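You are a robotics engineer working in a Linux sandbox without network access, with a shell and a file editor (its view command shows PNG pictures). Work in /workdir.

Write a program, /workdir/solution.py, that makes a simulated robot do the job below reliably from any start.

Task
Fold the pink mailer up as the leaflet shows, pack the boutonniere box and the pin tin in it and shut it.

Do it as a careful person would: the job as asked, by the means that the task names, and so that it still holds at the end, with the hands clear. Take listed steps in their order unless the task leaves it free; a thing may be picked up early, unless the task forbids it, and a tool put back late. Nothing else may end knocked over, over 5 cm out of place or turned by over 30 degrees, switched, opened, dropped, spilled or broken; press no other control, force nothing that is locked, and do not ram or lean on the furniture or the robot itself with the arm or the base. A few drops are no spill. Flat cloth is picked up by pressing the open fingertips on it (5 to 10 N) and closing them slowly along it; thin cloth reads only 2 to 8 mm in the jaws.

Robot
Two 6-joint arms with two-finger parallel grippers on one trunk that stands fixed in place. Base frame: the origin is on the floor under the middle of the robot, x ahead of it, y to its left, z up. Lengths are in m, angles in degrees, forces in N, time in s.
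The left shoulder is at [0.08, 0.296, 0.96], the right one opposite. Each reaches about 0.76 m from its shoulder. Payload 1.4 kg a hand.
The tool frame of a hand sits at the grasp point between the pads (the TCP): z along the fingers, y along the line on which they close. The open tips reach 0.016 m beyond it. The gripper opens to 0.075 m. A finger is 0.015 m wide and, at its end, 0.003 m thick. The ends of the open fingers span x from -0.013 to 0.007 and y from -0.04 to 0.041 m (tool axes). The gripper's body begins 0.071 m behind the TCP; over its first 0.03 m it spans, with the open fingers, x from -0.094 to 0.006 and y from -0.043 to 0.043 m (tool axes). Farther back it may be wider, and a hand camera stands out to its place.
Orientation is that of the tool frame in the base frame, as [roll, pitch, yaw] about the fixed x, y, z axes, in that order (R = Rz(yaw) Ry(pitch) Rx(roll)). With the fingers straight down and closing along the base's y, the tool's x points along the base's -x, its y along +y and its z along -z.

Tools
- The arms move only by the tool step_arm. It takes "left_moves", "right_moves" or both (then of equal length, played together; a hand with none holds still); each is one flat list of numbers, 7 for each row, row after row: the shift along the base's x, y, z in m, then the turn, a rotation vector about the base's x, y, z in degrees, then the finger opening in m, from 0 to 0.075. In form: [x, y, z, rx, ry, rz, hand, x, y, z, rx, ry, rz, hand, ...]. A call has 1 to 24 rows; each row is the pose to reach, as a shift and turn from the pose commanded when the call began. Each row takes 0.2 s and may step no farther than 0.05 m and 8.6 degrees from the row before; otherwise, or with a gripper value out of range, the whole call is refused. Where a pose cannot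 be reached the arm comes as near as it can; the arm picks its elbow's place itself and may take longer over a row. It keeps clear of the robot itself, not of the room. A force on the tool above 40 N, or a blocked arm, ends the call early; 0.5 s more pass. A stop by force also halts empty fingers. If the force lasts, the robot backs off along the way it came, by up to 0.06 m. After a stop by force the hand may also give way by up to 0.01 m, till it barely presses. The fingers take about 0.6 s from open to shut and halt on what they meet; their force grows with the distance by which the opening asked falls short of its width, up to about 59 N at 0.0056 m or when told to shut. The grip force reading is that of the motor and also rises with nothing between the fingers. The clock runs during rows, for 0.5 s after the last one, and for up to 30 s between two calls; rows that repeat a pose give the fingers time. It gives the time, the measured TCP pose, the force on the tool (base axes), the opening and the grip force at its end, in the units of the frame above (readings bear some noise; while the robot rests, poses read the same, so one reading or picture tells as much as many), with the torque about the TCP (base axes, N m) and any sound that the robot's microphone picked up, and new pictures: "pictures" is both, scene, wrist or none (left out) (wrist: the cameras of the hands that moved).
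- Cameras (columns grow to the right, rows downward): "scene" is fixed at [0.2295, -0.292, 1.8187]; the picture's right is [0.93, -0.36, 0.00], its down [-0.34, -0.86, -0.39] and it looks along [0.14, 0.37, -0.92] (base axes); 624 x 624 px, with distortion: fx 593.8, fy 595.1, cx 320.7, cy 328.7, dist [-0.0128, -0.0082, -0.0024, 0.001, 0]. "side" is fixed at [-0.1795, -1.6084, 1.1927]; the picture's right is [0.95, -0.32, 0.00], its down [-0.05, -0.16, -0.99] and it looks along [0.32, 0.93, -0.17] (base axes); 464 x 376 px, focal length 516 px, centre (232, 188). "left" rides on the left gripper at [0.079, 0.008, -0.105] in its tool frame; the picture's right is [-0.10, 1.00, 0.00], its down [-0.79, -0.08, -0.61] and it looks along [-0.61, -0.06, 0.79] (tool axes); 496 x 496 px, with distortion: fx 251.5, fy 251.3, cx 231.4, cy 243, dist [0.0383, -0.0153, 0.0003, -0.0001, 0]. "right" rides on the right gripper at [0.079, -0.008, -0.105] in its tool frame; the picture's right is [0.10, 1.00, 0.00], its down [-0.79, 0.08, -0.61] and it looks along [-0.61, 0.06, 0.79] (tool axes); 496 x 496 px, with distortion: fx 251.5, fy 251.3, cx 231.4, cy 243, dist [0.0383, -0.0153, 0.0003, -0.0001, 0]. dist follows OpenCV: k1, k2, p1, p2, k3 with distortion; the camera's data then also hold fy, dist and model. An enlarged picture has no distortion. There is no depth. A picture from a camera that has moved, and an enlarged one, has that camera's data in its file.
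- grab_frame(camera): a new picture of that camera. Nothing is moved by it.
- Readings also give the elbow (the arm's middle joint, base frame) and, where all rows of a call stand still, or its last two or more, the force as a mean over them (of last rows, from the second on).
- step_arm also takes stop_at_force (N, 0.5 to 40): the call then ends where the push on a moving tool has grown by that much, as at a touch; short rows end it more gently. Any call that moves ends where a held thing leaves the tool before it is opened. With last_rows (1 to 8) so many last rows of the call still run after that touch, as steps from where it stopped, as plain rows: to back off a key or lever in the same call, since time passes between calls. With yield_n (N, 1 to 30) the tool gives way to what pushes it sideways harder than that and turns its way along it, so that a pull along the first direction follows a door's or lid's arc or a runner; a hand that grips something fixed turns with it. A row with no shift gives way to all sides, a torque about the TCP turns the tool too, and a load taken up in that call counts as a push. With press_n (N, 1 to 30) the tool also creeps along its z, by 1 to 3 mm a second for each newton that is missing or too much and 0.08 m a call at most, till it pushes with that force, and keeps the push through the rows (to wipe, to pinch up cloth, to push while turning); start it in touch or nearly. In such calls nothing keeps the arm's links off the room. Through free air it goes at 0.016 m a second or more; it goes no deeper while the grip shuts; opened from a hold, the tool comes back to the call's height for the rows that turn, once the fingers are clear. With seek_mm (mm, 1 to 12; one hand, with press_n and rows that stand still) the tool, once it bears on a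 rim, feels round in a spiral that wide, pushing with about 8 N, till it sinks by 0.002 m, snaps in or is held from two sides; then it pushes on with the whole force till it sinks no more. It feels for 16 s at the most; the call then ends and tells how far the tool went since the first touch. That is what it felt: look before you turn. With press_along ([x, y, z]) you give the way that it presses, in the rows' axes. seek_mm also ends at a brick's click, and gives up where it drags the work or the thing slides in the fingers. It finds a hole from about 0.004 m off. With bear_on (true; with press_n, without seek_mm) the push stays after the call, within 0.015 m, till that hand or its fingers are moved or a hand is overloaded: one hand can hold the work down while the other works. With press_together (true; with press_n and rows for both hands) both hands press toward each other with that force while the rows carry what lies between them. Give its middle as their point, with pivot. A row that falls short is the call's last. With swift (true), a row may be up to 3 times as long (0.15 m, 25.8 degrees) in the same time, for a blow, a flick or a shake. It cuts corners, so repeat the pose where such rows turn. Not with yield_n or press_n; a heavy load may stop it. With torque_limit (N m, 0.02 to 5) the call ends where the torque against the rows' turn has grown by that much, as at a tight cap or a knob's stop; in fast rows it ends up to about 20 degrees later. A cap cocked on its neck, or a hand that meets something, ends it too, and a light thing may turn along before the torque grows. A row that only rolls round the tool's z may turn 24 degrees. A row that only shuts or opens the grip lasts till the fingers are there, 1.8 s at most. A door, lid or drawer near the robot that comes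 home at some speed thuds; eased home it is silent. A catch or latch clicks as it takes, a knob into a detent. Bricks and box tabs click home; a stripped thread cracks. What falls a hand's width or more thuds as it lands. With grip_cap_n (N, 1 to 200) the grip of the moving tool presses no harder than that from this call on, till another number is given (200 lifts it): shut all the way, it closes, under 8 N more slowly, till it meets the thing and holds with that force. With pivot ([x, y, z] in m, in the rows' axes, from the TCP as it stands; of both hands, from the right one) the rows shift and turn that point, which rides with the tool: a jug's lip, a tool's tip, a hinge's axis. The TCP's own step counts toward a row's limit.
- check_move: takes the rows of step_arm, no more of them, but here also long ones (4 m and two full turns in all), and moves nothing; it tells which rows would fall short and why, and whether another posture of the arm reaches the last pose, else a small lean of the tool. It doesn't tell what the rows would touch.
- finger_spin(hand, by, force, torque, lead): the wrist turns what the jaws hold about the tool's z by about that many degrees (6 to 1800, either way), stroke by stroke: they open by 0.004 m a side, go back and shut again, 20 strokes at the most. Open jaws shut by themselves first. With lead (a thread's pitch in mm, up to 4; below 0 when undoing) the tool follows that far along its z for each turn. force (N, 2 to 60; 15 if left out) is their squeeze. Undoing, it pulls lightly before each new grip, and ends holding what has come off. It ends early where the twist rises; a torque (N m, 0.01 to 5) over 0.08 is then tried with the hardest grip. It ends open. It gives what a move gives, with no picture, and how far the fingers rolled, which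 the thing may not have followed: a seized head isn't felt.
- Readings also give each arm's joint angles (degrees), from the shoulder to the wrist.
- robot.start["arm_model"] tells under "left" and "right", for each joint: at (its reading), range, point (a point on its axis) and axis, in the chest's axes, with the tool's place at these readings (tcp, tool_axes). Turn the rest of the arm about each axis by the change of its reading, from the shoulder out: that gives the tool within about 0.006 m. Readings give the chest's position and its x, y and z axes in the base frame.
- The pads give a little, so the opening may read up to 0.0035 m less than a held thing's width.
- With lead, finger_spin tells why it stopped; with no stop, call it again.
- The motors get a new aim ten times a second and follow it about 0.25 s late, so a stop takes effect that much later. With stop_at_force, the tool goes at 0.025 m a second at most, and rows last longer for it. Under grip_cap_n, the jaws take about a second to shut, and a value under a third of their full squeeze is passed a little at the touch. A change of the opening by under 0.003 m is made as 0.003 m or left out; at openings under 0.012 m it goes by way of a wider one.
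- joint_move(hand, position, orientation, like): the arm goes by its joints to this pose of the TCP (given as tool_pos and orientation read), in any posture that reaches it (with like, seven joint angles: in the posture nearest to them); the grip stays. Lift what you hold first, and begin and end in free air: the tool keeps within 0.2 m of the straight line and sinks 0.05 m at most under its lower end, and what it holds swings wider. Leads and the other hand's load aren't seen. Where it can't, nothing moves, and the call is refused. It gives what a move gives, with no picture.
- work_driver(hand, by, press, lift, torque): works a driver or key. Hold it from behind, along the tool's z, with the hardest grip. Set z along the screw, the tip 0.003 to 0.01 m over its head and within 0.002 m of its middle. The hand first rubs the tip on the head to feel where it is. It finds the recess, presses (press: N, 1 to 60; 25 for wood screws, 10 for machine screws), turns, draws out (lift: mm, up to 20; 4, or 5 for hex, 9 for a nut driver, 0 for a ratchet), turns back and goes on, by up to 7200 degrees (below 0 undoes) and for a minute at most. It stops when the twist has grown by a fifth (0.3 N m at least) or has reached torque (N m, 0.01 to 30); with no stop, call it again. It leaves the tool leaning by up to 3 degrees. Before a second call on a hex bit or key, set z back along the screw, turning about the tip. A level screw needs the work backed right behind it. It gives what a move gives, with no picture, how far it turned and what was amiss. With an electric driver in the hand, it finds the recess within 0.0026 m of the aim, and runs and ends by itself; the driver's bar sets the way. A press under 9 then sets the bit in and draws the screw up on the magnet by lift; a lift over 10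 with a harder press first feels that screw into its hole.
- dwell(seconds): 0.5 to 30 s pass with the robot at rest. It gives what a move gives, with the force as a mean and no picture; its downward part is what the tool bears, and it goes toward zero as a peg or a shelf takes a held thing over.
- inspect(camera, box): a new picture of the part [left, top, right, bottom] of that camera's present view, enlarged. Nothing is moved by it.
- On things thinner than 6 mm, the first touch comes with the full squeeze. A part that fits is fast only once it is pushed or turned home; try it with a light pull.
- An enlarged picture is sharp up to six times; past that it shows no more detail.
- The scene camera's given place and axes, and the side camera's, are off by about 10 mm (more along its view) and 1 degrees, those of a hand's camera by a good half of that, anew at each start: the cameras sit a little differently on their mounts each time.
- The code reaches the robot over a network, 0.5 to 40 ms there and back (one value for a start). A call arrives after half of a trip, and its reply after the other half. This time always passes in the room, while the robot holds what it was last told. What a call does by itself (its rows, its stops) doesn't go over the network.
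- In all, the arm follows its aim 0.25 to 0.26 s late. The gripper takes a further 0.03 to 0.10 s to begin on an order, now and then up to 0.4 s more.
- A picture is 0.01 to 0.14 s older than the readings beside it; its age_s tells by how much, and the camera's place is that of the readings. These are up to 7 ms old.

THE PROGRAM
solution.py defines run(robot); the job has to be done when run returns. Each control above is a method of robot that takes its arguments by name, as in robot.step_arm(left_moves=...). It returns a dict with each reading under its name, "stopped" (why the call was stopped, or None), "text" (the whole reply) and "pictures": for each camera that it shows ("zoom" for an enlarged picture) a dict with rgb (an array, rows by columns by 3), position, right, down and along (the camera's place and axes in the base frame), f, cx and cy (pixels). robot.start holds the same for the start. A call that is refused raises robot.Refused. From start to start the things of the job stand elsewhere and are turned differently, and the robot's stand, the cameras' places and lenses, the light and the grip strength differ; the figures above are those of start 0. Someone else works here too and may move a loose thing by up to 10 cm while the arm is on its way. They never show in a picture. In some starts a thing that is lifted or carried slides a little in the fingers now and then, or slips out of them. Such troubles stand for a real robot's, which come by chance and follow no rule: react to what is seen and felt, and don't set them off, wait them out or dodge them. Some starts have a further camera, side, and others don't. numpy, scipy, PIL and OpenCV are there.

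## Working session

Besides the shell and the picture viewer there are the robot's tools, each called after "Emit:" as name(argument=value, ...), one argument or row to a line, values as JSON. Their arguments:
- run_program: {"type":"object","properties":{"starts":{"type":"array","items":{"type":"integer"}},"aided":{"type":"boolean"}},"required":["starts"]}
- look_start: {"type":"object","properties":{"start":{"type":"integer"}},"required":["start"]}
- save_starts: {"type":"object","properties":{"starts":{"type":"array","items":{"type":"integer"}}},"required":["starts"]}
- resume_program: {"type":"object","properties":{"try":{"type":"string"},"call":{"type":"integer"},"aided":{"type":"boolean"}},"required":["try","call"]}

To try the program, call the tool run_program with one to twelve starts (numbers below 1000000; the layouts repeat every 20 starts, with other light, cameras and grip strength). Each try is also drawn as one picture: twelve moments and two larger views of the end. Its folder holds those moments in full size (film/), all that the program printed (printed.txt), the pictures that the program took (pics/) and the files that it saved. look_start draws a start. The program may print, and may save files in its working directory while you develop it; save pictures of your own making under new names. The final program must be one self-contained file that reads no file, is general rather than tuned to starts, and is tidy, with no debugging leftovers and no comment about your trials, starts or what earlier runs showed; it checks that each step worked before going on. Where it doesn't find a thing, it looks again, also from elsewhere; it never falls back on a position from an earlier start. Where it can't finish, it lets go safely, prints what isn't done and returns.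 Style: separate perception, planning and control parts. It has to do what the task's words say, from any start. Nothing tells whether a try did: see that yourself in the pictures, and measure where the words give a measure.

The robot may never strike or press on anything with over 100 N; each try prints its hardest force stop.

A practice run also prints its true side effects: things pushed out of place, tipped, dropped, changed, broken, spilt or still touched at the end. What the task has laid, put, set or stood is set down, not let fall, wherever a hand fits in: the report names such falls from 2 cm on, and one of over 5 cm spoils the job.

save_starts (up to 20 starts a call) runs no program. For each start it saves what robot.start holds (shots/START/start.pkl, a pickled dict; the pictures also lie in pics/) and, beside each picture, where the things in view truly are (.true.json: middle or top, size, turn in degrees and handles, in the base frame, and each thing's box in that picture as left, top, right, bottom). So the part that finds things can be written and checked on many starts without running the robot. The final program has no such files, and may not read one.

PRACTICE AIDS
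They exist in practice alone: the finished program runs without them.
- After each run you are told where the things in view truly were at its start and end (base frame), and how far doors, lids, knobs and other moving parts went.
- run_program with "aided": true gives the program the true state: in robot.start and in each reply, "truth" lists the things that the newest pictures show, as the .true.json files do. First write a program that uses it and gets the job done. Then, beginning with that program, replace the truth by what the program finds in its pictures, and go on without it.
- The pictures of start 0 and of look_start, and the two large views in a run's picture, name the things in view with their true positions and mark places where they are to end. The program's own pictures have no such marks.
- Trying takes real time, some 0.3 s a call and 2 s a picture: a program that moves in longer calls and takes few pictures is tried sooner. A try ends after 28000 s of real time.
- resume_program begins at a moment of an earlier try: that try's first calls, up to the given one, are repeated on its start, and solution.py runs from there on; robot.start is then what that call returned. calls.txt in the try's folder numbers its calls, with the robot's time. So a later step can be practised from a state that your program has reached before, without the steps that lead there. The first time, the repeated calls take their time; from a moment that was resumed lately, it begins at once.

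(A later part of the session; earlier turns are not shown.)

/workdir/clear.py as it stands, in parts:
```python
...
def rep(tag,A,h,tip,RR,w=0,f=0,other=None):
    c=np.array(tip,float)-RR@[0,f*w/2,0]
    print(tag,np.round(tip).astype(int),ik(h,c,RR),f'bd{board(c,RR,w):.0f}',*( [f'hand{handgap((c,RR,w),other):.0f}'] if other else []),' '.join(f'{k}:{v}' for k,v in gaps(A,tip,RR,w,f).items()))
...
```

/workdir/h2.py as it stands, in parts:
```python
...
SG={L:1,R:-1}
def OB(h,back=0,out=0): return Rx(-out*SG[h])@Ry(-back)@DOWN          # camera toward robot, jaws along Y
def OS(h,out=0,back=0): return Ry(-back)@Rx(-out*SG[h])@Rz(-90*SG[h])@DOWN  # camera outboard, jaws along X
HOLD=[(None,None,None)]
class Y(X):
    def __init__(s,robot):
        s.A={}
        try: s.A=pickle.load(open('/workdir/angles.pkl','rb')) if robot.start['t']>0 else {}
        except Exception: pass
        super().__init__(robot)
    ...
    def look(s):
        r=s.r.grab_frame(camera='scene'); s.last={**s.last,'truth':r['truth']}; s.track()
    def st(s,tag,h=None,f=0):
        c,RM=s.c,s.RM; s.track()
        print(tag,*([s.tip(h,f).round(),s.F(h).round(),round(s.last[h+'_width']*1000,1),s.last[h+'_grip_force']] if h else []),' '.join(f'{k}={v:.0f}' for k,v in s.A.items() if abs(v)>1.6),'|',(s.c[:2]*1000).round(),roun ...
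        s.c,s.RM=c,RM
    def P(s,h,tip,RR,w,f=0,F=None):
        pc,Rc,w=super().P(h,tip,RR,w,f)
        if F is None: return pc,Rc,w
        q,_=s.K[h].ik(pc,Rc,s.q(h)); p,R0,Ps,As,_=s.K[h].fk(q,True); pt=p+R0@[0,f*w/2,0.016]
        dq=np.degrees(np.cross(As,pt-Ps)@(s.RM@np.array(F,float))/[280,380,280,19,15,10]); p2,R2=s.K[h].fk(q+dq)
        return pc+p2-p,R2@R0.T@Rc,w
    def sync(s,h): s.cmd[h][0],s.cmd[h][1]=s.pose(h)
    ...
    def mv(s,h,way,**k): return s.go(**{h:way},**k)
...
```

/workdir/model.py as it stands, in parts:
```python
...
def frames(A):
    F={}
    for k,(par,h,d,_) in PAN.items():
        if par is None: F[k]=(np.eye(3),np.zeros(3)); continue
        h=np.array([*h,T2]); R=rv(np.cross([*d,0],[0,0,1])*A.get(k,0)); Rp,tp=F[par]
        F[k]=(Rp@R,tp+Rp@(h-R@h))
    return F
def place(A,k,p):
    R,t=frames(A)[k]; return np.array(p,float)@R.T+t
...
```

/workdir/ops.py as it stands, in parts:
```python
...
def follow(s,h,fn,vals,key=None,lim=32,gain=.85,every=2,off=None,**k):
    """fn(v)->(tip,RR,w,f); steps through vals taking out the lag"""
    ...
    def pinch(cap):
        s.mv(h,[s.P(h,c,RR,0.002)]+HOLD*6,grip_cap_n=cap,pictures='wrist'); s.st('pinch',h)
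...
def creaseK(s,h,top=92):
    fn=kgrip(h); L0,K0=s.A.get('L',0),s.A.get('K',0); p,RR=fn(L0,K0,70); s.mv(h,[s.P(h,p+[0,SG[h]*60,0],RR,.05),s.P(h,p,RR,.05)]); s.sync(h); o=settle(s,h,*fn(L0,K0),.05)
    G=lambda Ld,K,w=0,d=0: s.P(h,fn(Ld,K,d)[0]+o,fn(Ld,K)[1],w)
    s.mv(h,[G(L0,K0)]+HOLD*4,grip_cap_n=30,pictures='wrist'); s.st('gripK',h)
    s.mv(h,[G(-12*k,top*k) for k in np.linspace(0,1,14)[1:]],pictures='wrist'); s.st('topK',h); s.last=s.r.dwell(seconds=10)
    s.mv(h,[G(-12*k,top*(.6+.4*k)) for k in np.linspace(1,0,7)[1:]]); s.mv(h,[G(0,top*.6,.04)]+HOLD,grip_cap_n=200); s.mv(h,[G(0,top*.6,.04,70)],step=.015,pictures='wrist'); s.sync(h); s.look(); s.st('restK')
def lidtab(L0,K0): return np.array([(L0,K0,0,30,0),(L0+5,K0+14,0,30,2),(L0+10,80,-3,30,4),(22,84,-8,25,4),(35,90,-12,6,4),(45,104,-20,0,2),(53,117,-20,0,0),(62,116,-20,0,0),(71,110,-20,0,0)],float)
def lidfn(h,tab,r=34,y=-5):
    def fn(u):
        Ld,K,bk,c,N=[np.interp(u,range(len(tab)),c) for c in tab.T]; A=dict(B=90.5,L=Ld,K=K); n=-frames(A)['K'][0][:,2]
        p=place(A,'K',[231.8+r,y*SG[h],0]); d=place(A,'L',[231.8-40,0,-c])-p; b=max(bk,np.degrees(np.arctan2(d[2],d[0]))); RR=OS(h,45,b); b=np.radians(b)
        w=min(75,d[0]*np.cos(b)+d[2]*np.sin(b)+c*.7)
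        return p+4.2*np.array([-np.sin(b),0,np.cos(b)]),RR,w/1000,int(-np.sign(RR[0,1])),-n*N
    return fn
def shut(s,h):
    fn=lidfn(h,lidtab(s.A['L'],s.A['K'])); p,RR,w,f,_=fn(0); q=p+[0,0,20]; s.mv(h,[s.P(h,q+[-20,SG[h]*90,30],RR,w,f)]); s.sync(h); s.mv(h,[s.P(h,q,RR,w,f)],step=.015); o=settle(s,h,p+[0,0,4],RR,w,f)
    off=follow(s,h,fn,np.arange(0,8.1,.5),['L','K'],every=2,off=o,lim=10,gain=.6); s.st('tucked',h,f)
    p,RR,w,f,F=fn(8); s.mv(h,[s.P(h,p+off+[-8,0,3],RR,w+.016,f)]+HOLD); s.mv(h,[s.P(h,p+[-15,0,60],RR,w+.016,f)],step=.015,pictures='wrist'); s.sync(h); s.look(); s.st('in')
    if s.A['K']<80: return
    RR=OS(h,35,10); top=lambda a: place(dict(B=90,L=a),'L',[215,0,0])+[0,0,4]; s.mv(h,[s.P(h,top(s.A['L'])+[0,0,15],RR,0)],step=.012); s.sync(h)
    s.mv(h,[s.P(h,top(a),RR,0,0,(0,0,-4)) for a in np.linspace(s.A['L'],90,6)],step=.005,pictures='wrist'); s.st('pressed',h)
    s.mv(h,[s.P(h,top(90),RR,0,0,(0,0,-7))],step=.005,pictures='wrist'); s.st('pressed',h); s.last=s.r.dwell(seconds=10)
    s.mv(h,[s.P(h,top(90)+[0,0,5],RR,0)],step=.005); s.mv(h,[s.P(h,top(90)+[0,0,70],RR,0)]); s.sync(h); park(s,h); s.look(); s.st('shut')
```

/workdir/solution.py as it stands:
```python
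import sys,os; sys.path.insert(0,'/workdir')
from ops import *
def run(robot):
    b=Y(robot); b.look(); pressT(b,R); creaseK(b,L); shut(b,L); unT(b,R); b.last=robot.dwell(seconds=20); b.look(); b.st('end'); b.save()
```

```bash
cd /workdir
python3 - <<'E'
s=open('ops.py').read()
a=s.index("def lidtab"); b=s.index("def lidfn")
s=s[:a]+'''def lidtab(L0,K0): return np.array([(L0,K0,-8,20,0),(L0+4,K0+10,-8,15,1),(L0+6,75,-8,10,2),(48,87,-8,5,3),(48,98,-8,2,3),(48,108,-20,0,1.5),(52,117,-20,0,0),(62,116,-20,0,0),(71,110,-20,0,0)],float)
def creaseL(s,h,top=72):
    def fn(a):
        A=dict(B=90.5,L=a); RR=OS(h,45,np.interp(a,[0,40],[-14,-4])); n=-frames(A)['L'][0][:,2]
        return place(A,'L',[231.8-16,-5*SG[h],0])+n*(6*abs(RR[:,0]@n)+2*abs(RR[:,1]@n)),RR,0,0,-n*2.5
    a0=s.A['L']; p,RR=fn(a0)[:2]; s.mv(h,[s.P(h,p+[-10,SG[h]*110,65],RR,0),s.P(h,p+[22,SG[h]*50,55],RR,0)]); s.sync(h); s.mv(h,[s.P(h,p+[18,0,0],RR,0)],step=.015)
    off=follow(s,h,fn,np.linspace(a0,top,9),['L','K'],every=4,lim=8,gain=.6); s.last=s.r.dwell(seconds=3)
    s.mv(h,[s.P(h,*fn(a)[:3]) for a in np.arange(top-10,25,-8)]+[s.P(h,fn(30)[0]+[10,0,40],fn(30)[1],0)],step=.012,pictures='wrist'); s.sync(h); s.look(); s.st('restL')
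'''+s[b:]
s=s.replace("s.mv(h,[s.P(h,q+[-20,SG[h]*90,30],RR,w,f)]); s.sync(h); s.mv(h,[s.P(h,q,RR,w,f)],step=.015)","s.mv(h,[s.P(h,q+[0,0,35],RR,w,f)]); s.sync(h); s.mv(h,[s.P(h,q,RR,w,f)],step=.015)")
s=s.replace("s.mv(h,[G(L0,K0)]+HOLD*4,grip_cap_n=30","s.mv(h,[G(L0,K0)]+HOLD*7,grip_cap_n=30")
open('ops.py','w').write(s)
import pickle
A0=dict(F=90,B=90,lFE=90,lBE=90,lO=90,lT=90,lI=90,rO=90,rT=90,rI=90,rFE=90,rBE=90,lW=93,rW=93)
pickle.dump(dict(A0,L=0,K=0),open('/workdir/angles.pkl','wb'))
from ops import *
from clear import *
H=(np.array([-5,-86,71.]),OB(R,5,28),0)
tab=lidtab(42,53); fn=lidfn(L,tab)
for u in range(7): p,RR,w,f,F=fn(u); rep(f'{u} {w*1000:.0f}',dict(A0,L=tab[u,0],K=tab[u,1]),L,p,RR,w*1000,f,H)
E
sed -i 's/creaseK(b,L); shut/creaseK(b,L); creaseL(b,L); shut/' solution.py
```

```text
0 75 [-52  -5 150] m46 bd167 hand65 K:-0@d1
1 75 [-56  -5 137] m48 bd156 hand65 K:0@d0
2 74 [-56  -5 127] m50 bd151 hand65 K:0@d0
3 63 [-51  -5 121] m51 bd152 hand65 L:7@d-2 K:1@d-0
4 54 [-47  -5 116] m52 bd154 hand65 L:2@d-0 K:1@d-0
5 46 [-42  -5 113] m53 bd157 hand65 L:0@d0 K:1@d-0
6 42 [-40  -5 105] m50 bd148 hand66 L:0@d0 K:1@d-1
```

Emit:
resume_program(
  try="049_start3",
  call=732,
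  aided=true,
)

```text
start 3: the program ran to its end; ended at 1192 s after 67 calls; force stops 0; side effects: mailer flap is still touched; picture: runs/054_start3/film.png
truly, at the start (base frame, m): pink mailer middle [0.357, -0.023, 0.731], turned -95.0 degrees; boutonniere box middle [0.467, -0.245, 0.742], turned 132.0 degrees; pink mailer inside top [0.361, -0.023, 0.733], turned -95.0 degrees; pin tin middle [0.489, 0.353, 0.739], turned 49.0 degrees; pink mailer left wall top middle [0.371, 0.134, 0.731], turned to 0.0 degrees (shut 90.0, open 0.0); pink mailer left inner wall middle [0.374, 0.169, 0.731], turned to 0.0 degrees (shut 90.0, open 0.0); pink mailer left outer wall middle [0.368, 0.098, 0.731], turned to -0.0 degrees (shut 90.0, open 0.0); pink mailer left front ear middle [0.279, 0.095, 0.731], turned to -0.0 degrees (shut 90.0, open 0.0); pink mailer left back ear middle [0.454, 0.079, 0.731], turned to 0.0 degrees (shut 90.0, open 0.0); short cream rose middle [0.336, 0.383, 0.808], turned -90.0 degrees; short cream rose middle [0.246, 0.383, 0.808], turned -90.0 degrees; pink mailer front wall middle [0.269, -0.015, 0.731], turned to 0.0 degrees (shut 90.0, open 0.0); pink mailer left lid wing middle [0.542, 0.062, 0.731], turned to 0.0 degrees (shut 90.0, open 0.0); pink mailer back wall middle [0.446, -0.031, 0.731], turned to -0.0 degrees (shut 90.0, open 0.0); short red rose middle [0.336, 0.459, 0.808], turned -90.0 degrees; pink mailer lid middle [0.533, -0.038, 0.731], turned to -0.0 degrees (shut 90.0, open 0.0)
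truly, at the end (base frame, m): pink mailer middle [0.421, -0.01, 0.731], turned -90.0 degrees; boutonniere box middle [0.422, -0.032, 0.745], turned 179.0 degrees; pink mailer inside top [0.425, -0.01, 0.733], turned -90.0 degrees; pin tin middle [0.423, 0.028, 0.742], turned 59.0 degrees; pink mailer tuck flap middle [0.36, -0.009, 0.855], turned to 46.9 degrees (shut 90.0, open 0.0); pink mailer lid middle [0.433, -0.01, 0.829], turned to 54.0 degrees (shut 90.0, open 0.0); pink mailer left lid wing middle [0.419, 0.066, 0.809], turned to 92.6 degrees (shut 90.0, open 0.0); pink mailer right lid wing middle [0.418, -0.086, 0.809], turned to 92.5 degrees (shut 90.0, open 0.0); pink mailer front wall middle [0.365, -0.009, 0.764], turned to 90.3 degrees (shut 90.0, open 0.0); pink mailer left wall top middle [0.422, 0.075, 0.797], turned to 80.4 degrees (shut 90.0, open 0.0); pink mailer right wall top middle [0.42, -0.095, 0.797], turned to 81.0 degrees (shut 90.0, open 0.0); pink mailer left inner wall middle [0.422, 0.072, 0.766], turned to 98.9 degrees (shut 90.0, open 0.0); pink mailer right inner wall middle [0.42, -0.091, 0.766], turned to 98.3 degrees (shut 90.0, open 0.0); pink mailer left outer wall middle [0.422, 0.079, 0.764], turned to 89.6 degrees (shut 90.0, open 0.0); pink mailer back wall middle [0.477, -0.01, 0.764], turned to 90.1 degrees (shut 90.0, open 0.0); pink mailer right outer wall middle [0.42, -0.098, 0.764], turned to 89.7 degrees (shut 90.0, open 0.0)
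truly, parts that move: pink mailer left wall top turns from 90 (shut) to 0 (open) degrees: 0 at the start, 0 to 80.4 on the way, 80.4 at the end; pink mailer left inner wall turns from 90 (shut) to 0 (open) degrees: 0 at the start, 0 to 98.9 on the way, 98.9 at the end; pink mailer left outer wall turns from 90 (shut) to 0 (open) degrees: -0 at the start, -0 to 89.7 on the way, 89.6 at the end; pink mailer left front ear turns from 90 (shut) to 0 (open) degrees: -0 at the start, -0 to -0 on the way, -0 at the end; pink mailer left back ear turns from 90 (shut) to 0 (open) degrees: 0 at the start, 0 to 89.5 on the way, 89.5 at the end; pink mailer front wall turns from 90 (shut) to 0 (open) degrees: 0 at the start, 0 to 90.3 on the way, 90.3 at the end; pink mailer left lid wing turns from 90 (shut) to 0 (open) degrees: 0 at the start, 0 to 92.7 on the way, 92.6 at the end; pink mailer back wall turns from 90 (shut) to 0 (open) degrees: -0 at the start, -0 to 91.2 on the way, 90.1 at the end
pressT [ -9. -86.  65.] [ 1. -5. 25.] 0.0 42.2 F=90 B=89 lFE=90 lBE=90 lO=90 lT=80 lI=90 rO=90 rT=80 rI=99 rFE=90 rBE=90 lW=93 rW=93 | [420. -12.] -0.1
gripK [ 61.  25. 213.] [-0.  1.  1.] 2.1 32.6 F=90 B=89 lFE=90 lBE=90 lO=90 lT=80 lI=99 rO=90 rT=81 rI=99 rFE=90 rBE=90 lW=93 rW=93 | [420. -12.] -0.2
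topK [ 46.  24. 182.] [-1.  3.  3.] 2.4 33.4 F=90 B=88 lFE=90 lBE=90 lO=90 lT=80 lI=99 rO=90 rT=81 rI=99 rFE=91 rBE=90 lW=93 rW=93 L=-10 K=91 | [421. -12.] -0.5
restK F=90 B=89 lFE=90 lBE=90 lO=90 lT=80 lI=99 rO=90 rT=81 rI=99 rFE=91 rBE=91 lW=93 rW=93 K=53 | [421. -11.] -0.4
IK left [ 81.  45. 216.] 0.01 [ 20.  72.   2.  88.  42. -63.]
NOTE left hand out of reach, approached as far as the arm can: row 11 (row 11: joint 4 at its end (1 is at the shoulder); short by 0.021 m and 0.0 degrees)
IK left [ 77.  -5. 161.] 0.007 [ 25.  78.   2.  88.  43. -55.]
27: L=25 K=53 e [-1  0  0] off [8 0 1]
63: L=64 K=53 e [ 3 -1  1] off [ 8 -1  1]
72: L=71 K=53 e [ 2 -1  0] off [ 8 -1  1]
restL F=90 B=91 lFE=90 lBE=90 lO=90 lT=80 lI=99 rO=90 rT=81 rI=98 rFE=91 rBE=91 lW=93 rW=93 L=41 K=53 | [421. -11.] -0.4
0: L=45 K=53 e [0 0 1] off [ 0  1 -3]
2: L=53 K=53 e [-1 -2  2] off [ 0 -1  0]
2: L=58 K=53 e [-2  0  0] off [-2 -1  0]
4: L=63 K=53 e [-1  0  0] off [-4 -1  0]
4: L=66 K=53 e [ 1  1 -2] off [-4  0 -2]
6: L=70 K=53 e [ 5  2 -1] off [ 1  2 -3]
6: L=78 K=53 e [6 1 1] off [ 9  3 -2]
8: L=86 K=52 e [3 2 0] off [10  3  0]
8: L=87 K=47 e [ 1  9 -7] off [ 7  6 -3]
tucked [-52. -15.  78.] [-4.  2.  5.] 43.8 1.0 F=90 B=90 lFE=90 lBE=90 lO=90 lT=80 lI=99 rO=90 rT=81 rI=98 rFE=91 rBE=91 lW=93 rW=93 L=87 K=47 | [421. -10.] -0.6
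in F=90 B=90 lFE=90 lBE=90 lO=90 lT=80 lI=99 rO=90 rT=81 rI=98 rFE=91 rBE=91 lW=93 rW=93 L=55 K=47 | [421. -10.] -0.6
end F=90 B=90 lFE=90 lBE=90 lO=90 lT=80 lI=99 rO=90 rT=81 rI=98 rFE=91 rBE=91 lW=93 rW=92 L=54 K=47 | [421. -10.] -0.6
```

```bash
cd /workdir; ls; wc -l *.py
```

```text
__pycache__
a1.txt
a2.txt
a3.txt
a4.txt
angles.pkl
cal14.pkl
cal3.pkl
calfit.py
calfit2.py
clear.py
exp.py
fit14.pkl
fit3.pkl
geo.py
gr.py
h2.py
last.sh
lay.py
lib.py
model.py
mont.py
ops.py
pics
rect.py
runs
search.py
shots
solution.py
start0
t.py
tips.py
top.py
v
vis0.py
   30 calfit.py
   27 calfit2.py
   41 clear.py
   60 exp.py
   22 geo.py
   20 gr.py
   97 h2.py
   26 lay.py
   97 lib.py
   29 model.py
   10 mont.py
  259 ops.py
   18 rect.py
   34 search.py
    4 solution.py
    5 t.py
   34 tips.py
   17 top.py
   84 vis0.py
  914 total
```

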